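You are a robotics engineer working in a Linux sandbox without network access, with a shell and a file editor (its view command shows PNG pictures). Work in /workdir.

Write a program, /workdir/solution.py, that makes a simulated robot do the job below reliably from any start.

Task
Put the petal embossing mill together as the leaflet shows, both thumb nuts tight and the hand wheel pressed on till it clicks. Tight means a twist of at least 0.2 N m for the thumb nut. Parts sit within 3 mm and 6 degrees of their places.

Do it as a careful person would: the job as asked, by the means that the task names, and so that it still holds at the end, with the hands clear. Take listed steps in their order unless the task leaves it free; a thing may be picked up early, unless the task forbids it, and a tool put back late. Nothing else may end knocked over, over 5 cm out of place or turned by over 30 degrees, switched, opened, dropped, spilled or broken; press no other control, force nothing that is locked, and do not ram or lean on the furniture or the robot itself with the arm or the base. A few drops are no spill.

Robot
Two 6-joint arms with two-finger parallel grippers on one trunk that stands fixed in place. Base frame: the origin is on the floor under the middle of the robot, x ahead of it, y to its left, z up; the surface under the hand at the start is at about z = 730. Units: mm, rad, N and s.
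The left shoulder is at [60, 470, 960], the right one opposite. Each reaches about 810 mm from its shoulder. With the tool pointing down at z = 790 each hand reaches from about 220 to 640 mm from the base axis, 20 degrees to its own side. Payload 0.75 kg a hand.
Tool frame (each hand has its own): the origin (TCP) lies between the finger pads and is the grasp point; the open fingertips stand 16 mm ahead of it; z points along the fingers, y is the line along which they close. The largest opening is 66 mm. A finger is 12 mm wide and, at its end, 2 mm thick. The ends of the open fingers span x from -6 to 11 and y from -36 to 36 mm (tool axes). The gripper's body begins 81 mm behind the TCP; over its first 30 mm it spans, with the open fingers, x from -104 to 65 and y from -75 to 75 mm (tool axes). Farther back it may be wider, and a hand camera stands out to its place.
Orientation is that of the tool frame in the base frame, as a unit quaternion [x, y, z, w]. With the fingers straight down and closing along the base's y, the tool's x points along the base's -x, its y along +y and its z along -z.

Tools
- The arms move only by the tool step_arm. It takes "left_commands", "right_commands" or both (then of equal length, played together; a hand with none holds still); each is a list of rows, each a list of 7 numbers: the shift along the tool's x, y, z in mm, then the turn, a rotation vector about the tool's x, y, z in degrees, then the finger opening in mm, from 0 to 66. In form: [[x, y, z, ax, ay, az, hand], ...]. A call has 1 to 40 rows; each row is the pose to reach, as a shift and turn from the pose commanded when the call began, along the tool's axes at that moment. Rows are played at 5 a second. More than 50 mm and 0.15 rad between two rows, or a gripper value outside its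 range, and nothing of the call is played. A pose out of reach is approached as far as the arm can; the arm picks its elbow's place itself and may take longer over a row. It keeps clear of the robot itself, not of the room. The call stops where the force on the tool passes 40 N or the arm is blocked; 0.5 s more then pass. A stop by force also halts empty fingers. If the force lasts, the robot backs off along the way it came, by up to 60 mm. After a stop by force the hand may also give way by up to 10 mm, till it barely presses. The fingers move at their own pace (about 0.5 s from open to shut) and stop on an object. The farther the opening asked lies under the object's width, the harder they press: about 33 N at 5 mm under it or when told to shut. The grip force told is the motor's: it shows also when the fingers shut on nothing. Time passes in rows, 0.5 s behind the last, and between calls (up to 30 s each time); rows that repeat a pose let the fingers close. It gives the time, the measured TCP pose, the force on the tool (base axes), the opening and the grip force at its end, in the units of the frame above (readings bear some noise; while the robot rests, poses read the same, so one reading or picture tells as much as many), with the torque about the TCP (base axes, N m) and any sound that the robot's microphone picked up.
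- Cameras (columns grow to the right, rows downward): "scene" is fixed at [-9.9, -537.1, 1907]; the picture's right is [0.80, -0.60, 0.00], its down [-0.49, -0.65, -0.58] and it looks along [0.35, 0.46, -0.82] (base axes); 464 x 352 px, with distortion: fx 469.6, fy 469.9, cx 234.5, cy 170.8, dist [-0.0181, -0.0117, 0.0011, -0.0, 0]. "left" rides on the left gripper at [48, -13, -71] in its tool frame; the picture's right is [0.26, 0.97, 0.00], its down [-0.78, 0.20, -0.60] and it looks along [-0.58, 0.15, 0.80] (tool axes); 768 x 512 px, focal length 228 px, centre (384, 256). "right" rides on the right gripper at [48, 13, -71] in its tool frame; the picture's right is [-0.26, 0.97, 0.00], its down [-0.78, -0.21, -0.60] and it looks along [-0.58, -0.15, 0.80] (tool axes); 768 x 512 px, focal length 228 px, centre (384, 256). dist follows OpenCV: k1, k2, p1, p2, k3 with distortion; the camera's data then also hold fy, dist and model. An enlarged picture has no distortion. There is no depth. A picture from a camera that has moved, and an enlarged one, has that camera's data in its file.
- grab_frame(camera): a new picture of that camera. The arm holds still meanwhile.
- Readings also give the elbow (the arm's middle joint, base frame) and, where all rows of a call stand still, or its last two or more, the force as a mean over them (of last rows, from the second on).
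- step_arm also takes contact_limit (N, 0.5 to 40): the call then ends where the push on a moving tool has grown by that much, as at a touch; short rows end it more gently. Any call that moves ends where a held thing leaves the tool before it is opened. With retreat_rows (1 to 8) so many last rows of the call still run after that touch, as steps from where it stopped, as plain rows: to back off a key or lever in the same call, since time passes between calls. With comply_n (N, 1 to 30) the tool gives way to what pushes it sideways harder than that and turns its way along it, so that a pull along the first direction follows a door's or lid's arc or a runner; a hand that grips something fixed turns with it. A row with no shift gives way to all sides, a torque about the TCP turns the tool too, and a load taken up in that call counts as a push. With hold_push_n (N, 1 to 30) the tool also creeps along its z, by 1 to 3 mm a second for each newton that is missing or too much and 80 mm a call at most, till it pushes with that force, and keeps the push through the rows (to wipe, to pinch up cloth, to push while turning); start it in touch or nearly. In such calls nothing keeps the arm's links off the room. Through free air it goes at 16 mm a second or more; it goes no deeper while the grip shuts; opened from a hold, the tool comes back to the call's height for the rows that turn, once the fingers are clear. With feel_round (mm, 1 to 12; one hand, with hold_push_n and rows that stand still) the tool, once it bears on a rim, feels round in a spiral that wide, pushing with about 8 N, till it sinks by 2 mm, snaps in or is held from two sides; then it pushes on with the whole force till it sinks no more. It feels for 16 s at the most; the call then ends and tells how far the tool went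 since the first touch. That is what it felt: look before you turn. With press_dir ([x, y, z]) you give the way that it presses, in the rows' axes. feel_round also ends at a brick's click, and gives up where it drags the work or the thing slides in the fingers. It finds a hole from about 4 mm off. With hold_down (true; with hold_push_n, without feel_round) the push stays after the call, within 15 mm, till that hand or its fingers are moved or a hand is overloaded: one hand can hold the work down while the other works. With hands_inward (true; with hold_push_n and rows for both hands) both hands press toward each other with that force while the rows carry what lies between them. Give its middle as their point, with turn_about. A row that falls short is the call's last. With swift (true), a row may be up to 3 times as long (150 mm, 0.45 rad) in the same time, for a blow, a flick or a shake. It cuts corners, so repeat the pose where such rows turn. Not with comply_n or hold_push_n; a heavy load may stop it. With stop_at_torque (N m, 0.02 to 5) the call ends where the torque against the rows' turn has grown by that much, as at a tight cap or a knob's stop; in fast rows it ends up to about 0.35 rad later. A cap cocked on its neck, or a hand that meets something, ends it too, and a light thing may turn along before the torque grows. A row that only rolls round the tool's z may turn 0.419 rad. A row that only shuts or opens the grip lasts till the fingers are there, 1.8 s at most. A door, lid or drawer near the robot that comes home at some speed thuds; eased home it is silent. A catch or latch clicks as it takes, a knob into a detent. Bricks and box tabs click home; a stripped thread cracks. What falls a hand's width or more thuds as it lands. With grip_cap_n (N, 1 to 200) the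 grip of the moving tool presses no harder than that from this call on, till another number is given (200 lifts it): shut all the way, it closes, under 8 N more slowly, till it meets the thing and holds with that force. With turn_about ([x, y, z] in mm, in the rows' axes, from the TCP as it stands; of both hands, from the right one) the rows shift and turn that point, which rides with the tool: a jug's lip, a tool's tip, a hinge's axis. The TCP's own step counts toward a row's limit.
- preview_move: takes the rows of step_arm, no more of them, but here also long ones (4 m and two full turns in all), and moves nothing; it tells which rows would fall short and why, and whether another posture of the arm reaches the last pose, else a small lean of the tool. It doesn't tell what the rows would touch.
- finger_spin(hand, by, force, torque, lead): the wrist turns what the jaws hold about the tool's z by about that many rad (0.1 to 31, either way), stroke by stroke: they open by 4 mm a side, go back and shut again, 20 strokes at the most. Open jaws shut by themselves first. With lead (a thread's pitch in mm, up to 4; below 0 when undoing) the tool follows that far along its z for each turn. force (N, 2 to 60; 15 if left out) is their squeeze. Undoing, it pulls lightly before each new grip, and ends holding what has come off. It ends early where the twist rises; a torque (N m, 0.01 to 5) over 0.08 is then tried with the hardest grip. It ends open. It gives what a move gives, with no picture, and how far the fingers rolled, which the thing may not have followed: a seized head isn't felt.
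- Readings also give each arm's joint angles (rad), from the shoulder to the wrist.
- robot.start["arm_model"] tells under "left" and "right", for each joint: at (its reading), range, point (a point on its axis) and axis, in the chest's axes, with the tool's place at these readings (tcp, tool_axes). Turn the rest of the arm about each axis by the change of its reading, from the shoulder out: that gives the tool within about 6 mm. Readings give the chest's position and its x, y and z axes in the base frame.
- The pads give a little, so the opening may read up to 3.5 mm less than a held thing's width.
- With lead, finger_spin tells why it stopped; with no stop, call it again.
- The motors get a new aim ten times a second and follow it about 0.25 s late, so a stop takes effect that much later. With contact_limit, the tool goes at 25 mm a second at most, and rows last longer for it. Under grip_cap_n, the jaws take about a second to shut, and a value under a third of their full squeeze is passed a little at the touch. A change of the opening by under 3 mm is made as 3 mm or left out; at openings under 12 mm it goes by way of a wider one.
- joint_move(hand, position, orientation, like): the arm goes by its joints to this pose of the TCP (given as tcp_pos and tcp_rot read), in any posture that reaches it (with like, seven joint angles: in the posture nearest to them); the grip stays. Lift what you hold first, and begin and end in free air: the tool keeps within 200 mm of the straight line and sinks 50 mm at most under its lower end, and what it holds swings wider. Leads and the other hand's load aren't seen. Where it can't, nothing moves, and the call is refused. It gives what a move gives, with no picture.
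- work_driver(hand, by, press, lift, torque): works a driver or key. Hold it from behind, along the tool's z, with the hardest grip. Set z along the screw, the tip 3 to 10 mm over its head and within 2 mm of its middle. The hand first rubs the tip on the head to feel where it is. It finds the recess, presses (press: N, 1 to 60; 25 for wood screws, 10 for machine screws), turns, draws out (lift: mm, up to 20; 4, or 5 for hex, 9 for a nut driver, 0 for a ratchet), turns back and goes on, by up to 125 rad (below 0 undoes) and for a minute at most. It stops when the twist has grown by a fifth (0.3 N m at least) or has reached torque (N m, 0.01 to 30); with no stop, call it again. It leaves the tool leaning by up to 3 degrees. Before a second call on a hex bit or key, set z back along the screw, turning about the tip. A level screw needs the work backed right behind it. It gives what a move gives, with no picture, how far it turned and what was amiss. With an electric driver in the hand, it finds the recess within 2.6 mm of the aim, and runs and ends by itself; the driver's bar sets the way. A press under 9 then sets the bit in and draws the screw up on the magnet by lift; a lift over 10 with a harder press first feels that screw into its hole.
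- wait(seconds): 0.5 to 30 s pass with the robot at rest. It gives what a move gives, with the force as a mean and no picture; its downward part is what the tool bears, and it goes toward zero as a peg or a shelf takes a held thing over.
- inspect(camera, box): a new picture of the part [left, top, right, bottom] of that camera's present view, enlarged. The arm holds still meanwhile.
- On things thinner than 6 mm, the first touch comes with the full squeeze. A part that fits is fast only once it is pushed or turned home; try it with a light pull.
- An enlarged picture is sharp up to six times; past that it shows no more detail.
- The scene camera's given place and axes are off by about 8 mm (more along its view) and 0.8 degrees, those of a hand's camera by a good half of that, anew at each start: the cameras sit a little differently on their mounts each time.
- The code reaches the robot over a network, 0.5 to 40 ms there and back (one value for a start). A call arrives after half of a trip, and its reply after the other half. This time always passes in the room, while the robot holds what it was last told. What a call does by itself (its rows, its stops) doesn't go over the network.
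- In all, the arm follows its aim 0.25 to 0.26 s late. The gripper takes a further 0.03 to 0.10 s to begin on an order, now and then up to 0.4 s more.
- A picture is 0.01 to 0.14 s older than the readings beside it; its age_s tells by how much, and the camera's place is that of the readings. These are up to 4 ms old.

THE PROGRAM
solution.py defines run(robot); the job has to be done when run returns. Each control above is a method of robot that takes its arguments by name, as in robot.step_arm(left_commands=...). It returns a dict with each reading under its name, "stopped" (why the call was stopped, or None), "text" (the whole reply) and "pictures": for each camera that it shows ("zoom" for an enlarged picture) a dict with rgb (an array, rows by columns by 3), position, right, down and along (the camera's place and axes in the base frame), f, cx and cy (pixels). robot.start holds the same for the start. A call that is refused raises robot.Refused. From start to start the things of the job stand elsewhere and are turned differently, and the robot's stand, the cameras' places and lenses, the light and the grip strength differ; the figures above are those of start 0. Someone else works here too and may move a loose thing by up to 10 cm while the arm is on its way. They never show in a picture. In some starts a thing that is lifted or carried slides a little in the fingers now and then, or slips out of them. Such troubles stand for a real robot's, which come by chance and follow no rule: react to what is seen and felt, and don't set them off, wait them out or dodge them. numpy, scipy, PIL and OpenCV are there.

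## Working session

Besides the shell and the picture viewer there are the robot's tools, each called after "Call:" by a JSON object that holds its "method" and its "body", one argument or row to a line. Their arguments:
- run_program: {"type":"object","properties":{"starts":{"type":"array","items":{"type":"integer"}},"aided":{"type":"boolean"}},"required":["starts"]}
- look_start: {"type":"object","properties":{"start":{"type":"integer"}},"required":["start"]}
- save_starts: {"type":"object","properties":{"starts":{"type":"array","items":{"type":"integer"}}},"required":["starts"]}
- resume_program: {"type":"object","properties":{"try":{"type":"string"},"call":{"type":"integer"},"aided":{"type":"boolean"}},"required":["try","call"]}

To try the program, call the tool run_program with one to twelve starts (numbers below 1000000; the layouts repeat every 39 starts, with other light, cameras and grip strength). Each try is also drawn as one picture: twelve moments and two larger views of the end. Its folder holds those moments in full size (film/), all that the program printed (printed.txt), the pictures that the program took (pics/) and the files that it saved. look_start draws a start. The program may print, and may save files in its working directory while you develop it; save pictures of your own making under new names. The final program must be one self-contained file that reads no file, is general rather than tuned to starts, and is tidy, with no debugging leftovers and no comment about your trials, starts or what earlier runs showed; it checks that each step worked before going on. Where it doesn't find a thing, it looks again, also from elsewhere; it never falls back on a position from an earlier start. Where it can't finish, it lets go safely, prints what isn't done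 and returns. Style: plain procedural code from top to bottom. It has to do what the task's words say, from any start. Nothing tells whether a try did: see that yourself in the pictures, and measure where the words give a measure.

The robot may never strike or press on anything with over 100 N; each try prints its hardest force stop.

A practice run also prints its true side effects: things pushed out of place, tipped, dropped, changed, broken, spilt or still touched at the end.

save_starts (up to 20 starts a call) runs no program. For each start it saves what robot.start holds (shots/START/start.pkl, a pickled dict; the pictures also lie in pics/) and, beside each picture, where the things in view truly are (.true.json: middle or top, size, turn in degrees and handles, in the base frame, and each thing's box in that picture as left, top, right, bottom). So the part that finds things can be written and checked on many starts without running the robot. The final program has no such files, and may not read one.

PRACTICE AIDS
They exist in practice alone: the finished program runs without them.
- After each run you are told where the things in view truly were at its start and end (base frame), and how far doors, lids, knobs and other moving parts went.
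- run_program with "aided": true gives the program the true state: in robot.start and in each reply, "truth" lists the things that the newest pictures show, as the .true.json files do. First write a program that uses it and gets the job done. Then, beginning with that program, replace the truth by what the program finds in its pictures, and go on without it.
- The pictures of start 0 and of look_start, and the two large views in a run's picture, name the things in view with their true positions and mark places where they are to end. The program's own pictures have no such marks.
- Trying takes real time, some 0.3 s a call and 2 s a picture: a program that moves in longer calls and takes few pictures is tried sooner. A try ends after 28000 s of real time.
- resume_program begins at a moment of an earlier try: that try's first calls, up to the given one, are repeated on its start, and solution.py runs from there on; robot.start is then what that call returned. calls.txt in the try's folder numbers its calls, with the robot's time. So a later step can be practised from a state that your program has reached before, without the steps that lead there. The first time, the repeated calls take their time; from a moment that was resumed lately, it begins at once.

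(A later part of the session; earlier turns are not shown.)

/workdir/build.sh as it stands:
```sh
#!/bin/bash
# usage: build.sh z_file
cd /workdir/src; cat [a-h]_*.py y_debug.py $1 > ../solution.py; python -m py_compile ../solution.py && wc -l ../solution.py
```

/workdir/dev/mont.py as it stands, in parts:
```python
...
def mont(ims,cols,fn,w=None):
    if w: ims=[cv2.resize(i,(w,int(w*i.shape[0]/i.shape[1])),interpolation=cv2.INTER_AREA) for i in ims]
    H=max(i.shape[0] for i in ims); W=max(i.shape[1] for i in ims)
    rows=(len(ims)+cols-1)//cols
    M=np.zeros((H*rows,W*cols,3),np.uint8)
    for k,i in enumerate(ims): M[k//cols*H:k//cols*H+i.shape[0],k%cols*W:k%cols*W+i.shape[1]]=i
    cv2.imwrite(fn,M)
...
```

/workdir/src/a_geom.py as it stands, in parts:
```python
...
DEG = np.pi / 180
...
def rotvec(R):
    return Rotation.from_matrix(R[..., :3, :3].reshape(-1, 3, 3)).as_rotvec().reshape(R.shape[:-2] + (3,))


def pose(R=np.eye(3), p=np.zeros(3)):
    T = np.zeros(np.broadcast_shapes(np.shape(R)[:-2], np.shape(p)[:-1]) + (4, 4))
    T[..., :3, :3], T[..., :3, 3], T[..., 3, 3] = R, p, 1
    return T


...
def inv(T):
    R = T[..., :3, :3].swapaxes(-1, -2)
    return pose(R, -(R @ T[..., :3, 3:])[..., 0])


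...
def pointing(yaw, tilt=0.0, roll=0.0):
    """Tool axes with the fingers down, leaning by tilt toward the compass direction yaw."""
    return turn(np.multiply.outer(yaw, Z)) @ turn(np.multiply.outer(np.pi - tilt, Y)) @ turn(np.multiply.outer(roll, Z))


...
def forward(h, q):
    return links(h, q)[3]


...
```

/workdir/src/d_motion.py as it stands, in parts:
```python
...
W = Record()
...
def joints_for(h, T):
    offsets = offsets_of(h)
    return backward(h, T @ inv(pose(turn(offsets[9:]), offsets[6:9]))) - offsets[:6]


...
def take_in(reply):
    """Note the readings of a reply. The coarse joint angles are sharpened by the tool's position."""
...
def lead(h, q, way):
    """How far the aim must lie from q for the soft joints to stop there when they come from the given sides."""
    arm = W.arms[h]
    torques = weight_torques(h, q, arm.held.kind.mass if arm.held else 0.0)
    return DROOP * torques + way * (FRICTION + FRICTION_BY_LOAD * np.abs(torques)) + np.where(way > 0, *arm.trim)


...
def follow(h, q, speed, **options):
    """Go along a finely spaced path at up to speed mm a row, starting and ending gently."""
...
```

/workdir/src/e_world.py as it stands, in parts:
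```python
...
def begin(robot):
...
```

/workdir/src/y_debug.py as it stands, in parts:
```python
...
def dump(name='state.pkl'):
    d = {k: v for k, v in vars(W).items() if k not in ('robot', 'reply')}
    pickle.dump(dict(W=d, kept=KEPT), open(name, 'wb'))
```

```bash
cd /workdir && cat runs/007_start4/log.txt; cat runs/007_start9/log.txt
```

```text
[   0.0     0] wall 1798272765.89
[   0.0     2] mount left 0.84 [ 2.3   0.82 -0.79]
[   0.0     2] mount right 0.80 [1.95 1.22 0.44]
[   3.1     6]   frame left 0.71 [-0.16  0.07  2.  ] [-0.06 -0.14  0.  ] 0.01
[   8.9    15]   show 0 v2 frame 0.77
[   8.9    15]   frame right 0.77 [-0.28 -4.51 -4.56] [-1.86 -2.73  0.51] 1.72
[  14.7    24]   show 1 v4 frame 0.79
[  14.7    24]   frame right 0.79 [ 1.25 -1.53 -0.09] [-0.2   0.01 -0.13] 1.10
[  24.5    37]   show 2 v6 frame 0.75
[  24.5    37]   frame right 0.75 [-1.47 -0.34 -1.48] [-0.5   0.07  0.03] 0.95
[  37.8    54]   show 3 v8 frame 0.71
[  37.8    54]   frame left 0.71 [1.99 2.07 3.09] [0.2  0.06 0.12] 0.52
[  44.8    65]   show 4 v10 frame 0.80
[  44.8    65]   frame left 0.80 [ 0.01 -0.13  0.01] [0.09 0.09 0.15] 0.21
[  55.6    79]   show 5 v12 frame 0.70
[  55.6    79]   frame left 0.70 [-0.65 -1.07  0.32] [ 0.12 -0.01  0.02] 1.02
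[  55.6    79] board [380.91 178.73 739.62] [-0.    0.   -0.08] (817.5512084960938, 339.9414978027344)
[  55.6    82]   show 6 v13 feed ta 0.30 0.12
[  55.6    86]   show 7 v14 feed ta 0.32 0.28
[  55.6    89]   show 8 v15 thumb n 0.82 0.82
[  55.6    89] found thumb nut [366.8  294.26 747.38] up [0.   0.01 1.  ] yaw 58.97
[  55.6    90]   show 9 v16 thumb n 0.78 0.78
[  55.6    90] found thumb nut [525.23 172.66 747.36] up [0.01 0.01 1.  ] yaw 1.25
[  55.6    91]   show 10 v13 bearing 0.79 0.79
[  55.6    91] found bearing block [526.7  236.07 755.7 ] up [-0. -0.  1.] yaw -90.16
[  55.6    91]   show 11 v14 bearing 0.86 0.86
[  55.6    91] found bearing block [287.97 190.13 755.75] up [-0. -0.  1.] yaw 147.11
[  63.4    98]   show 12 v18 bridge  0.93 0.93
[  63.4    98] found bridge plate [471.26 450.39 751.92] up [0.03 0.01 1.  ] yaw -0.01
[  70.2   108]   show 13 v20 rubber  0.33 0.17
[  70.2   111]   show 14 v21 hand wh 0.74 0.67
[  70.2   111] found hand wheel [ 449.44 -155.03  779.24] up [-0.32  0.03  0.95] yaw 0.27
[  70.2   113]   show 15 v22 brass r 0.83 0.83
[  70.2   113] found brass roller [ 291.73 -109.41  764.18] up [-0.09 -0.    1.  ] yaw -0.18
[  70.2   114]   show 16 v23 feed ta 0.76 0.76
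[  70.2   114] found feed table [510.13 -56.97 754.94] up [ 0.01 -0.01  1.  ] yaw 88.23
[  70.2   116]   show 17 v24 pressur 0.75 0.75
[  70.2   116] found pressure block [193.1  174.81 739.51] up [-0.01 -1.   -0.  ] yaw -140.08
[  70.2   118]   show 18 v25 pressur 0.95 0.95
[  70.2   118] found pressure block [ 351.61 -113.55  747.21] up [0.   0.01 1.  ] yaw 2.71
[  70.2   118] holder at [469.68 -29.9  751.62] 483.67
[  92.8   147] gone thumb nut 0.06
[  92.8   148]   show 19 v29 rubber  0.76 0.57
[  92.8   148] found rubber roller [289.54 460.74 762.38] up [-0.09  0.02  1.  ] yaw -0.63
[ 117.5   181]   show 20 v32 thumb n 0.89 0.87
[ 117.5   181] found thumb nut [365.74 296.81 747.46] up [-0.01 -0.    1.  ] yaw 73.70
[ 117.5   181] state [-0.06  0.32 -0.06 -0.1  -0.26 -1.05] [-0.34  0.15  0.65] [0.05 0.02 0.03] [-0.93  0.18 -0.49  2.69  0.18  0.96] [-0.41  0.26  0.73] [-0.02 -0.01  0.02] [411.37 180.05 739.69] -0.01
[ 121.6   185] target 0
[ 121.6   185]    settle [1.58 2.56 0.91] [ 0.16 -0.05 -0.08]
[ 122.4   187]    settle [1.9  2.81 1.13] [ 0.24 -0.17 -0.05]
[ 123.3   188]    settle [-0.45 -1.15  1.35] [-0.24 -0.34  0.03]
[ 124.1   189]    settle [-0.4   0.78  0.52] [ 0.04  0.1  -0.05]
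[ 126.0   191] target 1
[ 126.0   191]    settle [-0.04 -0.25 -0.24] [-0.03 -0.07  0.26]
[ 126.7   192]    settle [-0.37 -0.39 -0.05] [-0.14 -0.05  0.18]
[ 127.5   193]    settle [-0.3  -0.81  0.08] [ 0.02 -0.06 -0.27]
[ 128.3   194]    settle [ 0.   -0.68  1.2 ] [-0.2  -0.2  -0.08]
[ 130.0   196] target 2
[ 130.0   196]    settle [ 1.14 -0.34 -0.28] [-0.    0.15 -0.22]
[ 130.8   197]    settle [ 0.22 -0.88  0.69] [ 0.12 -0.23 -0.26]
[ 131.7   198]    settle [ 0.04 -0.6   0.72] [-0.24 -0.12 -0.03]
[ 132.5   199]    settle [ 0.1   1.25 -0.2 ] [ 0.26 -0.    0.15]
[ 134.3   202] target 3
[ 134.3   202]    settle [-0.5   0.55  0.98] [-0.16 -0.09  0.01]
[ 135.1   202]    settle [-0.19  0.41  0.33] [-0.04 -0.03 -0.06]
[ 135.9   204]    settle [ 0.15 -0.06 -0.37] [ 0.36 -0.14 -0.25]
[ 136.7   205]    settle [ 0.93 -1.68  0.92] [-0.06 -0.18 -0.12]
[ 138.6   207] target 4
[ 138.6   207]    settle [ 1.2  -0.46  0.58] [-0.14 -0.3  -0.13]
[ 139.3   208]    settle [-0.58  0.49 -0.09] [ 0.07  0.01 -0.19]
[ 140.1   209]    settle [-1.12  0.62 -0.16] [ 0.47  0.2  -0.01]
[ 140.8   210]    settle [-0.08  0.38 -0.31] [0.16 0.1  0.13]
[ 142.7   212] wall 1798272978.07
[   0.0     0] wall 1798272765.76
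[   0.0     2] mount left 0.89 [-0.58 -5.28 -5.25]
[   0.0     2] mount right 0.87 [-1.68 -2.05 -0.16]
[   3.0     6]   frame left 0.71 [1.93 3.55 3.92] [-3.14  1.7   0.05] 1.01
[   8.9    16]   show 0 v2 frame 0.77
[   8.9    16]   frame right 0.77 [-0.97 29.53 13.03] [4.53 2.16 2.95] 4.17
[  15.0    25]   show 1 v4 frame 0.78
[  15.0    25]   frame right 0.78 [-0.06 -0.92 -0.06] [ 0.51 -0.   -0.28] 1.40
[  25.8    40]   show 2 v6 frame 0.76
[  25.8    40]   frame right 0.76 [0.57 1.74 2.03] [-0.71  0.22 -0.11] 3.85
[  42.3    61]   show 3 v8 frame 0.77
[  42.3    61]   frame left 0.77 [ 5.26 16.71  4.79] [-0.95  0.01  0.69] 7.21
[  48.4    70]   show 4 v10 frame 0.81
[  48.4    70]   frame left 0.81 [-2.57  1.95 -0.79] [-0.21  0.65 -0.1 ] 3.43
[  59.0    84]   show 5 v12 frame 0.80
[  59.0    84]   frame left 0.80 [-1.08 -1.7   0.07] [-0.32  0.61 -1.12] 5.42
[  59.0    85] board [425.1   28.03 739.26] [ 0.    0.   -0.45] (813.703125, 338.69744873046875)
[  59.0    87]   show 6 v13 rubber  0.74 0.74
[  59.0    87] found rubber roller [338.04 306.75 764.73] up [-0.09 -0.01  1.  ] yaw -0.69
[  59.0    88]   show 7 v14 bridge  0.41 0.14
[  59.0    90]   show 8 v15 pressur 0.93 0.93
[  59.0    90] found pressure block [342.67  52.92 746.81] up [0. 0. 1.] yaw 14.50
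[  59.0    91]   show 9 v16 pressur 0.79 0.79
[  59.0    91] found pressure block [580.41 156.98 747.18] up [-0.   -0.01  1.  ] yaw -90.31
[  59.0    94]   show 10 v17 bearing 0.35 0.17
[  67.3   104]   show 11 v19 bridge  0.94 0.94
[  67.3   104] found bridge plate [517.68 298.03 750.65] up [-0.02  0.01  1.  ] yaw 179.32
[  67.3   105]   show 12 v20 thumb n 0.85 0.85
[  67.3   105] found thumb nut [289.95 191.29 747.13] up [-0.01  0.    1.  ] yaw 29.95
[  67.3   107]   show 13 v21 bearing 0.45 0.16
[  67.3   110]   show 14 v22 bearing 0.24 0.21
[  67.3   113]   show 15 v23 bearing 0.59 0.03
[  81.6   129]   show 16 v25 hand wh 0.81 0.81
[  81.6   129] found hand wheel [ 494.05 -306.9   776.66] up [-0.07  0.04  1.  ] yaw -0.08
[  81.6   131]   show 17 v26 brass r 0.83 0.83
[  81.6   131] found brass roller [ 336.92 -261.37  762.22] up [-0.09 -0.01  1.  ] yaw 179.68
[  81.6   133]   show 18 v27 feed ta 0.74 0.74
[  81.6   133] found feed table [ 542.38 -124.26  754.27] up [-0.01  0.01  1.  ] yaw -144.51
[  81.6   135]   show 19 v28 thumb n 0.83 0.83
[  81.6   135] found thumb nut [ 570.39 -240.23  746.95] up [0.   0.01 1.  ] yaw -27.08
[  81.6   138]   show 20 v29 bearing 0.22 0.15
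[  81.6   142]   show 21 v30 bearing 0.08 0.07
[  81.6   146]   show 22 v31 bearing 0.07 0.04
[  81.6   150]   show 23 v32 bearing 0.08 0.04
[  81.6   150] holder at [ 515.94 -182.17  751.26] 568.52
[  95.8   163]   show 24 v34 bearing 0.65 0.63
[  95.8   163] found bearing block [175.89 147.54 753.3 ] up [-0.79 -0.61  0.1 ] yaw -1.84
[  95.8   166]   show 25 v35 bearing 0.79 0.79
[  95.8   166] found bearing block [487.55 184.2  752.11] up [ 0. -0.  1.] yaw 101.05
[  95.8   166] state [ 1.39  0.4   0.08 -2.86 -0.3   2.23] [-0.24 -0.05  1.45] [-0.32  0.19 -0.06] [ 1.38  0.77 -0.42 -4.59  1.06  1.94] [-0.35  0.59  1.48] [ 0.12 -0.31  0.05] [456.38  28.07 739.33] -0.40
[ 103.0   172] target 0
[ 103.0   172]    settle [-0.48  0.34  1.15] [ 0.15 -0.06  0.05]
[ 103.7   174]    settle [-0.4  -0.05 -0.49] [-0.09  0.01  0.41]
[ 104.5   175]    settle [-0.06 -0.36 -0.84] [-0.31  0.13  0.31]
[ 105.2   176]    settle [-0.71  0.12 -0.15] [-0.02 -0.03 -0.05]
[ 106.8   178] target 1
[ 106.8   178]    settle [-0.01  0.62 -1.48] [0.09 0.04 0.2 ]
[ 107.7   179]    settle [ 0.42 -0.56 -0.02] [ 0.07  0.01 -0.15]
[ 108.5   179]    settle [ 0.71 -0.42  1.72] [-0.58 -0.17  0.11]
[ 109.2   181]    settle [-0.56  0.92  0.81] [ 0.09 -0.01 -0.23]
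[ 110.9   183] target 2
[ 110.9   183]    settle [ 0.45 -1.69  2.45] [-0.53  0.01  0.21]
[ 111.6   184]    settle [-0.08 -0.23  0.77] [-0.11  0.07  0.06]
[ 112.5   185] target 3
[ 112.5   185]    settle [ 0.44 -0.38  0.1 ] [-0.03 -0.16 -0.07]
[ 113.3   186]    settle [ 0.52 -0.38  0.26] [-0.04 -0.18 -0.07]
[ 114.0   186]    settle [ 0.1   0.07 -0.18] [-0.1   0.06  0.15]
[ 115.1   188] target 4
[ 115.1   188]    settle [ 0.4   0.81 -2.51] [0.12 0.24 0.14]
[ 115.8   189]    settle [ 0.02  0.26 -0.18] [ 0.3  -0.11  0.04]
[ 116.5   190]    settle [0.66 0.61 2.17] [-0.   -0.02  0.01]
[ 117.2   191]    settle [ 0.69  0.58 -2.26] [ 0.26  0.13 -0.2 ]
[ 119.0   193] wall 1798272958.55
```

```bash
cd /workdir && cut -c1-260 runs/007_start0/calls.txt | tail -50; ls dev; ls runs
```

```text
35 70.3 s step_arm
36 70.3 s grab_frame
37 70.4 s inspect
38 71.5 s inspect
39 74.7 s step_arm
40 78.5 s step_arm
41 78.5 s grab_frame
42 85.4 s step_arm
43 85.4 s grab_frame
44 85.5 s inspect
45 87.3 s inspect
46 94.6 s step_arm
47 94.6 s grab_frame
48 94.7 s inspect
49 103.8 s step_arm
50 104.5 s step_arm
51 112.1 s step_arm
52 112.1 s grab_frame
53 119.8 s step_arm
54 121.8 s step_arm
55 121.8 s grab_frame
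56 123.9 s step_arm
57 129.8 s step_arm
58 129.9 s grab_frame
59 130.0 s inspect
60 136.3 s step_arm
61 140.1 s step_arm
62 140.8 s step_arm
63 141.6 s step_arm
64 142.3 s step_arm
65 143.0 s step_arm
66 144.1 s step_arm
67 144.8 s step_arm
68 145.6 s step_arm
69 146.3 s step_arm
70 147.0 s step_arm
71 148.1 s step_arm
72 148.8 s step_arm
73 149.6 s step_arm
74 150.3 s step_arm
75 151.0 s step_arm
76 151.9 s step_arm
77 152.7 s step_arm
78 153.6 s step_arm
79 154.5 s step_arm
80 155.2 s step_arm
81 156.0 s step_arm
82 156.7 s step_arm
83 157.4 s step_arm
84 158.3 s step_arm
ba0.py
dims.py
explore1.py
explore2.py
explore3.py
fit.py
kin.py
mont.py
002_start0
003_start8
004_start8
005_start5
005_start8
006_start0
006_start4
006_start9
007_start0
007_start4
007_start9
```

```bash
cd /workdir && cat > src/z_exp4.py <<'EOF'


def raw(h, aims, tag):
    arm = W.arms[h]
    steps = inv(forward(h, arm.aim)) @ forward(h, np.array(aims))
    rows = np.c_[steps[:, :3, 3], rotvec(steps) / DEG, np.full(len(steps), arm.fingers)]
    r = take_in(W.robot.step_arm(**{h + '_commands': rows.tolist()}))
    arm.aim = np.array(aims[-1])
    DATA.append(dict(tag=tag, aim=arm.aim, q=arm.q.copy(), qr=np.delete(r[h + '_joint angles'], 2), p=np.array(r[h + '_tcp_pos']), rot=np.array(r[h + '_tcp_rot']), f=arm.force, t=r['time_s']))

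DATA = []
def run(robot):
    begin(robot)
    h = 'left'
    arm = W.arms[h]
    rng = np.random.default_rng(0)
    q0 = joints_for(h, pose(pointing(0.0, 0.4), [480, 200, 960]))
    follow(h, np.linspace(arm.q, q0, 20), 40)
    mid = q0 + (lead(h, q0, np.ones(6)) + lead(h, q0, -np.ones(6))) / 2
    F = np.array([0.3, 0.8, 0.7, 0.35, 0.4, 0.3]) * DEG
    raw(h, list(np.linspace(arm.aim, mid - 2 * F, 6)[1:]), 'init')
    for k in list(range(-15, 17)) + list(range(15, -17, -1)):
        raw(h, [mid + k / 8 * F], 'ramp')
    for k in range(8):
        c = mid + rng.normal(0, 0.3 * DEG, 6)
        raw(h, [c + (-1) ** i * a * F for i, a in enumerate(np.linspace(1.6, 0.5, 12)) for _ in range(2)] + [c], 'dither2')
    for k in range(8):
        c = mid + rng.normal(0, 0.3 * DEG, 6)
        raw(h, [c + (-1) ** i * a * F for i, a in enumerate(np.linspace(2.5, 0.5, 20))] + [c], 'dither1')
    for k in range(10):
        c = mid + rng.normal(0, 0.3 * DEG, 6)
        s = (-1) ** k
        raw(h, list(np.linspace(arm.aim, c - s * 1.7 * F, 4)[1:]) + [c - s * 1.7 * F] + list(np.linspace(c + s * 0.3 * F, c + s * F, 6)), 'slow')
    for k in range(3):
        r = take_in(robot.wait(seconds=3))
        DATA.append(dict(tag='wait', aim=arm.aim, q=arm.q.copy(), qr=np.delete(r[h + '_joint angles'], 2), p=np.array(r[h + '_tcp_pos']), rot=np.array(r[h + '_tcp_rot']), f=arm.force, t=r['time_s']))
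    pickle.dump(dict(data=DATA, mid=mid, q0=q0, F=F), open('data.pkl', 'wb'))
EOF
./build.sh z_exp4.py; cat dev/mont.py; python - <<'EOF'
import sys; sys.path.insert(0,'/workdir/dev')
from mont import *
import cv2
r='/workdir/runs/007_start9/'
ims=[cv2.imread(r+f'show_{i:03d}.jpg') for i in (10,13,14,15,20,21,22,23,24)]
import numpy as np
ims=[cv2.resize(i,(450,300)) for i in ims]
cv2.imwrite('/tmp/m.jpg',np.vstack([np.hstack(ims[k:k+3]) for k in (0,3,6)]))
EOF
```

```text
1204 ../solution.py
import cv2,numpy as np
def mont(ims,cols,fn,w=None):
    if w: ims=[cv2.resize(i,(w,int(w*i.shape[0]/i.shape[1])),interpolation=cv2.INTER_AREA) for i in ims]
    H=max(i.shape[0] for i in ims); W=max(i.shape[1] for i in ims)
    rows=(len(ims)+cols-1)//cols
    M=np.zeros((H*rows,W*cols,3),np.uint8)
    for k,i in enumerate(ims): M[k//cols*H:k//cols*H+i.shape[0],k%cols*W:k%cols*W+i.shape[1]]=i
    cv2.imwrite(fn,M)
def bgr(p,tag=None,g=0.75):
    im=(255*(p['rgb'][:,:,::-1]/255.)**g).astype(np.uint8).copy()
    if tag: cv2.putText(im,tag,(5,20),0,0.6,(0,255,255),1,cv2.LINE_AA)
    return im
```

Call:
{"method": "run_program", "body": {
  "starts": [0,9]
}}

```text
start 0: the program crashed; ended at 98 s after 77 calls; force stops 0; side effects: none; picture: runs/008_start0/film.png
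truly, at the start (base frame, mm): rubber roller middle [440.0, 310.0, 763.0], turned 104.0 degrees; brass vein roller middle [440.0, -260.0, 763.0], turned -170.0 degrees; bearing block middle [331.0, 202.0, 739.0], turned -74.0 degrees; pressure block middle [541.0, 391.0, 747.0], turned -86.0 degrees; bearing block middle [381.0, -34.0, 755.0], turned 42.0 degrees; pressure block middle [642.0, -72.0, 747.0], turned 106.0 degrees; bridge plate middle [620.0, 300.0, 753.0], turned -90.0 degrees; feed table middle [394.0, 43.0, 761.0], turned -158.0 degrees; thumb nut middle [521.0, 307.0, 746.0], turned 137.0 degrees; thumb nut middle [371.0, -276.0, 746.0], turned -31.0 degrees; hand wheel middle [600.0, -306.0, 773.0], turned 90.0 degrees; mill frame middle [546.0, 30.0, 806.0], turned -90.0 degrees; purple craft board middle [530.0, 30.0, 751.0], turned -90.0 degrees
truly, at the end (base frame, mm): rubber roller middle [440.0, 310.0, 763.0], turned 104.0 degrees; brass vein roller middle [440.0, -260.0, 763.0], turned -170.0 degrees; bearing block middle [331.0, 202.0, 739.0], turned -74.0 degrees; pressure block middle [541.0, 391.0, 747.0], turned -86.0 degrees; bearing block middle [381.0, -34.0, 755.0], turned 42.0 degrees; pressure block middle [642.0, -72.0, 747.0], turned 106.0 degrees; bridge plate middle [620.0, 300.0, 753.0], turned -90.0 degrees; feed table middle [394.0, 43.0, 761.0], turned -158.0 degrees; thumb nut middle [521.0, 307.0, 746.0], turned 137.0 degrees; thumb nut middle [371.0, -276.0, 746.0], turned -31.0 degrees; hand wheel middle [600.0, -306.0, 773.0], turned 90.0 degrees; mill frame middle [546.0, 30.0, 806.0], turned -90.0 degrees; purple craft board middle [530.0, 30.0, 751.0], turned -90.0 degrees; embossing mill leaflet middle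 [841.0, 93.0, 863.0], turned -87.0 degrees
Traceback (most recent call last):
  File "solution.py", line 1196, in run
    raw(h, [c + (-1) ** i * a * F for i, a in enumerate(np.linspace(2.5, 0.5, 20))] + [c], 'dither1')
    ~~~^^^^^^^^^^^^^^^^^^^^^^^^^^^^^^^^^^^^^^^^^^^^^^^^^^^^^^^^^^^^^^^^^^^^^^^^^^^^^^^^^^^^^^^^^^^^^^
  File "solution.py", line 1174, in raw
    r = take_in(W.robot.step_arm(**{h + '_commands': rows.tolist()}))
                ~~~~~~~~~~~~~~~~^^^^^^^^^^^^^^^^^^^^^^^^^^^^^^^^^^^^
Refused: row 2 steps farther than a row can; nothing moved

start 9: the program crashed; ended at 98 s after 77 calls; force stops 0; side effects: none; picture: runs/008_start9/film.png
truly, at the start (base frame, mm): rubber roller middle [340.0, 310.0, 763.0], turned 133.0 degrees; brass vein roller middle [340.0, -260.0, 763.0], turned 179.0 degrees; bearing block middle [278.0, 31.0, 755.0], turned 55.0 degrees; pressure block middle [586.0, 162.0, 747.0], turned -1.0 degrees; bearing block middle [490.0, 185.0, 755.0], turned -168.0 degrees; pressure block middle [347.0, 54.0, 747.0], turned 105.0 degrees; bridge plate middle [520.0, 300.0, 753.0], turned -90.0 degrees; feed table middle [542.0, -126.0, 761.0], turned 126.0 degrees; thumb nut middle [293.0, 191.0, 746.0], turned 139.0 degrees; thumb nut middle [575.0, -238.0, 746.0], turned -167.0 degrees; hand wheel middle [500.0, -306.0, 773.0], turned 90.0 degrees; mill frame middle [446.0, 30.0, 806.0], turned -90.0 degrees; purple craft board middle [430.0, 30.0, 751.0], turned -90.0 degrees
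truly, at the end (base frame, mm): rubber roller middle [340.0, 310.0, 763.0], turned 133.0 degrees; brass vein roller middle [340.0, -260.0, 763.0], turned 179.0 degrees; bearing block middle [278.0, 31.0, 755.0], turned 55.0 degrees; pressure block middle [586.0, 162.0, 747.0], turned -1.0 degrees; bearing block middle [490.0, 185.0, 755.0], turned -168.0 degrees; pressure block middle [347.0, 54.0, 747.0], turned 105.0 degrees; bridge plate middle [520.0, 300.0, 753.0], turned -90.0 degrees; feed table middle [542.0, -126.0, 761.0], turned 126.0 degrees; thumb nut middle [293.0, 191.0, 746.0], turned 139.0 degrees; thumb nut middle [575.0, -238.0, 746.0], turned -167.0 degrees; hand wheel middle [500.0, -306.0, 773.0], turned 90.0 degrees; mill frame middle [446.0, 30.0, 806.0], turned -90.0 degrees; purple craft board middle [430.0, 30.0, 751.0], turned -90.0 degrees; embossing mill leaflet middle [748.0, -54.0, 863.0], turned -88.0 degrees
Traceback (most recent call last):
  File "solution.py", line 1196, in run
    raw(h, [c + (-1) ** i * a * F for i, a in enumerate(np.linspace(2.5, 0.5, 20))] + [c], 'dither1')
    ~~~^^^^^^^^^^^^^^^^^^^^^^^^^^^^^^^^^^^^^^^^^^^^^^^^^^^^^^^^^^^^^^^^^^^^^^^^^^^^^^^^^^^^^^^^^^^^^^
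  File "solution.py", line 1174, in raw
    r = take_in(W.robot.step_arm(**{h + '_commands': rows.tolist()}))
                ~~~~~~~~~~~~~~~~^^^^^^^^^^^^^^^^^^^^^^^^^^^^^^^^^^^^
Refused: row 2 steps farther than a row can; nothing moved
```

View /tmp/m.jpg

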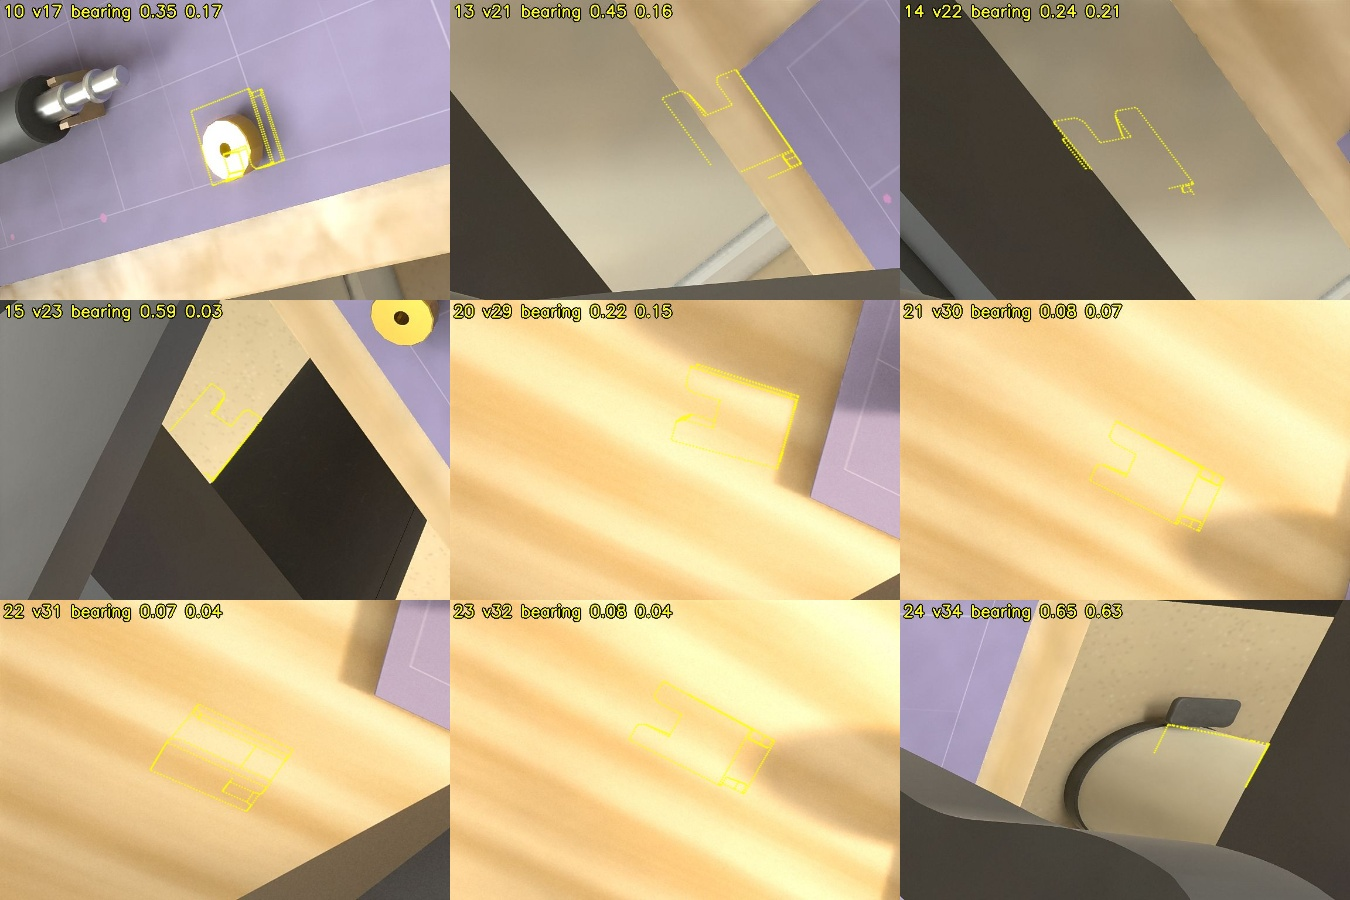

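```bash
cd /workdir && python - <<'EOF'
s=open('src/z_exp4.py').read()
s=s.replace("np.linspace(2.5, 0.5, 20)","np.linspace(1.9, 0.5, 20)")
s=s.replace("t=r['time_s']))\n\nDATA","t=r['time_s']))\n    pickle.dump(dict(data=DATA), open('data.pkl', 'wb'))\n\nDATA")
open('src/z_exp4.py','w').write(s)
EOF
./build.sh z_exp4.py
```

```text
1205 ../solution.py
```

Call:
{"method": "run_program", "body": {
  "starts": [0]
}}

```text
start 0: the program ran to its end; ended at 172 s after 97 calls; force stops 0; side effects: none; picture: runs/009_start0/film.png
truly, at the start (base frame, mm): rubber roller middle [440.0, 310.0, 763.0], turned 104.0 degrees; brass vein roller middle [440.0, -260.0, 763.0], turned -170.0 degrees; bearing block middle [331.0, 202.0, 739.0], turned -74.0 degrees; pressure block middle [541.0, 391.0, 747.0], turned -86.0 degrees; bearing block middle [381.0, -34.0, 755.0], turned 42.0 degrees; pressure block middle [642.0, -72.0, 747.0], turned 106.0 degrees; bridge plate middle [620.0, 300.0, 753.0], turned -90.0 degrees; feed table middle [394.0, 43.0, 761.0], turned -158.0 degrees; thumb nut middle [521.0, 307.0, 746.0], turned 137.0 degrees; thumb nut middle [371.0, -276.0, 746.0], turned -31.0 degrees; hand wheel middle [600.0, -306.0, 773.0], turned 90.0 degrees; mill frame middle [546.0, 30.0, 806.0], turned -90.0 degrees; purple craft board middle [530.0, 30.0, 751.0], turned -90.0 degrees
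truly, at the end (base frame, mm): rubber roller middle [440.0, 310.0, 763.0], turned 104.0 degrees; brass vein roller middle [440.0, -260.0, 763.0], turned -170.0 degrees; bearing block middle [331.0, 202.0, 739.0], turned -74.0 degrees; pressure block middle [541.0, 391.0, 747.0], turned -86.0 degrees; bearing block middle [381.0, -34.0, 755.0], turned 42.0 degrees; pressure block middle [642.0, -72.0, 747.0], turned 106.0 degrees; bridge plate middle [620.0, 300.0, 753.0], turned -90.0 degrees; feed table middle [394.0, 43.0, 761.0], turned -158.0 degrees; thumb nut middle [521.0, 307.0, 746.0], turned 137.0 degrees; thumb nut middle [371.0, -276.0, 746.0], turned -31.0 degrees; hand wheel middle [600.0, -306.0, 773.0], turned 90.0 degrees; mill frame middle [546.0, 30.0, 806.0], turned -90.0 degrees; purple craft board middle [530.0, 30.0, 751.0], turned -90.0 degrees; embossing mill leaflet middle [841.0, 93.0, 863.0], turned -87.0 degrees
```

```bash
cd /workdir && cat > /tmp/a.py <<'EOF'
import pickle,numpy as np,matplotlib
matplotlib.use('Agg'); import matplotlib.pyplot as plt
import solution as S
np.set_printoptions(precision=2,suppress=True,linewidth=200)
D=pickle.load(open('runs/009_start0/data.pkl','rb')); d=D['data']; DEG=S.DEG
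r=[x for x in d if x['tag']=='ramp']
fig,ax=plt.subplots(2,3,figsize=(14,8))
for j in range(6):
    a=ax.flat[j]; a.plot([(x['aim'][j]-D['mid'][j])/DEG for x in r],[(x['q'][j]-D['q0'][j])/DEG for x in r],'.-'); a.plot([(x['aim'][j]-D['mid'][j])/DEG for x in r],[(x['qr'][j]-D['q0'][j])/DEG for x in r],'x'); a.grid(); a.set_title(f'j{j}')
plt.tight_layout(); plt.savefig('/tmp/p.png',dpi=70)
for x in d:
    if x['tag'] not in('ramp','init'):
        tgt=x['aim']-D['mid']+D['q0']
        print(x['tag'],(x['q']-tgt)/DEG, x['p']-S.forward('left',tgt)[:3,3], x['f'])
EOF
python /tmp/a.py 2>&1 || (cp /tmp/a.py ./a_tmp.py; python a_tmp.py; rm a_tmp.py)
```

```text
Traceback (most recent call last):
  File "/tmp/a.py", line 1, in <module>
    import pickle,numpy as np,matplotlib
ModuleNotFoundError: No module named 'matplotlib'Traceback (most recent call last):
  File "/workdir/a_tmp.py", line 1, in <module>
    import pickle,numpy as np,matplotlib
ModuleNotFoundError: No module named 'matplotlib'
```

```bash
cd /workdir && cat >> dev/mont.py <<'EOF'
def plots(panels,fn,cols=3,w=440,h=300):
    ims=[]
    for title,curves in panels:
        im=np.full((h,w,3),255,np.uint8)
        xs=np.concatenate([np.asarray(c[0],float) for c in curves]); ys=np.concatenate([np.asarray(c[1],float) for c in curves])
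        x0,x1,y0,y1=xs.min(),xs.max()+1e-9,ys.min(),ys.max()+1e-9
        f=lambda x,y:(int(45+(x-x0)/(x1-x0)*(w-55)),int(h-22-(y-y0)/(y1-y0)*(h-45)))
        for k in range(5):
            x=x0+(x1-x0)*k/4; y=y0+(y1-y0)*k/4
            cv2.line(im,f(x,y0),f(x,y1),(225,225,225)); cv2.line(im,f(x0,y),f(x1,y),(225,225,225))
            cv2.putText(im,f'{x:.3g}',(f(x,y0)[0]-18,h-6),0,0.38,(0,0,0),1,cv2.LINE_AA); cv2.putText(im,f'{y:.3g}',(1,f(x0,y)[1]+4),0,0.38,(0,0,0),1,cv2.LINE_AA)
        for c,col in zip(curves,[(200,0,0),(0,0,220),(0,150,0),(0,140,220),(150,0,150),(100,100,100)]*3):
            P=[f(x,y) for x,y in zip(c[0],c[1])]
            if len(c)<3: cv2.polylines(im,[np.array(P)],False,col,1,cv2.LINE_AA)
            for p in P: cv2.circle(im,p,2,col,-1)
        cv2.putText(im,title,(50,15),0,0.5,(0,0,0),1,cv2.LINE_AA); ims.append(im)
    mont(ims,cols,fn)
EOF
cat > /tmp/a.py <<'EOF'
import sys; sys.path[:0]=['/workdir','/workdir/dev']
import pickle,numpy as np
from mont import *
import solution as S
np.set_printoptions(precision=2,suppress=True,linewidth=200)
D=pickle.load(open('runs/009_start0/data.pkl','rb')); d=D['data']; DEG=S.DEG
r=[x for x in d if x['tag']=='ramp']
plots([(f'j{j}',[([(x['aim'][j]-D['mid'][j])/DEG for x in r],[(x['q'][j]-D['q0'][j])/DEG for x in r])]) for j in range(6)],'/tmp/p.png')
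for x in d:
    if x['tag'] not in('ramp','init'):
        tgt=x['aim']-D['mid']+D['q0']
        print(x['tag'],(x['q']-tgt)/DEG, x['p']-S.forward('left',tgt)[:3,3], x['f'])
EOF
python /tmp/a.py
```

```text
dither2 [ 0.09  0.15 -0.07 -0.12  0.13 -0.06] [-0.62 -0.12 -0.9 ] [ 1.2 -0.6 -0.4]
dither2 [-0.01  0.08 -0.23 -0.02 -0.15 -0.14] [ 1.14 -0.72  0.99] [ 3.6 -2.1  0.5]
dither2 [ 0.01  0.12 -0.15 -0.06  0.1   0.02] [ 0.28 -0.03  0.01] [-3.7  2.4 -3.8]
dither2 [ 0.   -0.06  0.34 -0.28 -0.26  0.17] [-0.32  0.94 -0.98] [ 6.8 -4.8  1.4]
dither2 [-0.11  0.05 -0.41  0.07 -0.04 -0.19] [ 1.73 -0.69  2.13] [ 7.7 -6.5  2.2]
dither2 [-0.15 -0.07  0.02  0.02  0.   -0.18] [0.36 1.29 0.56] [-5.3  3.6 -3.7]
dither2 [-0.    0.04  0.14  0.07  0.04 -0.01] [-0.86  0.63 -1.31] [-0.6  1.4 -4. ]
dither2 [ 0.03  0.02 -0.19 -0.11 -0.1   0.09] [ 0.81 -0.77  1.24] [ 0.7 -1.3 -0.4]
dither1 [-0.02  0.09 -0.22  0.09  0.05  0.08] [ 0.57 -0.5   0.58] [ 2.2 -0.7 -1. ]
dither1 [-0.01  0.28 -0.16 -0.02  0.12  0.07] [ 0.26 -0.01 -1.56] [ 0.1  1.2 -2.8]
dither1 [ 0.06  0.3  -0.18  0.04 -0.04  0.12] [ 0.24 -1.02 -1.39] [ 7.8 -6.2  0.6]
dither1 [ 0.04 -0.12 -0.22 -0.01  0.04  0.07] [ 0.42 -0.77  2.36] [ 6.1 -5.7  3.2]
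dither1 [-0.01  0.27 -0.09  0.1   0.02 -0.24] [ 0.12 -0.1  -1.79] [ 4.3 -3.4 -2. ]
dither1 [-0.08 -0.13 -0.16  0.08  0.06 -0.14] [0.48 0.32 2.19] [ 1.2 -0.8 -0.8]
dither1 [-0.1   0.21 -0.21  0.13 -0.   -0.23] [ 0.97  0.03 -0.6 ] [ 3.6 -2.5 -1.2]
dither1 [-0.08 -0.03  0.28 -0.06 -0.26  0.02] [-0.13  0.9  -0.8 ] [-0.8  1.  -2.2]
slow [-0.11 -0.85 -0.39 -0.04 -0.    0.08] [ 2.08 -0.28  9.94] [-2.5  2.4  1.9]
slow [0.09 1.19 0.19 0.12 0.42 0.04] [ -2.27   0.5  -11.91] [ 0.1 -0.3 -6.2]
slow [-0.05 -0.95 -0.35 -0.27 -0.15  0.08] [ 2.48 -0.39 10.72] [-1.3  2.1  2.9]
slow [ 0.2   1.12  0.18 -0.09  0.21  0.28] [ -2.03  -0.16 -10.96] [ 3.  -3.4 -4.7]
slow [-0.29 -1.1  -0.15 -0.02 -0.59 -0.31] [ 3.18  0.12 11.09] [1.  0.1 2.9]
slow [ 0.14  1.03  0.4  -0.13  0.26  0.15] [ -2.53   1.02 -11.75] [ 1.8 -2.2 -5.6]
slow [-0.07 -0.91 -0.32 -0.25 -0.36 -0.31] [ 2.9  -0.81 10.13] [ 0.7 -0.3  2.8]
slow [ 0.03  1.1   0.27  0.35  0.23 -0.06] [ -2.44   0.45 -11.7 ] [ 0.2  0.1 -7.6]
slow [-0.14 -1.   -0.16 -0.12 -0.33 -0.18] [ 2.06  0.03 10.08] [ 3.2 -1.4  5.4]
slow [0.11 1.04 0.34 0.   0.23 0.22] [ -2.24   0.65 -11.38] [ 1.5 -3.3 -4.6]
wait [ 0.09  0.94  0.19 -0.01  0.23  0.22] [-1.64  0.45 -9.38] [ 3.5 -3.7 -3.5]
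wait [0.02 0.84 0.12 0.01 0.19 0.22] [-1.24  0.65 -8.18] [ 3.  -3.  -2.7]
wait [0.01 0.76 0.06 0.01 0.17 0.22] [-0.74  0.45 -7.18] [ 3.  -3.5 -3.5]
```

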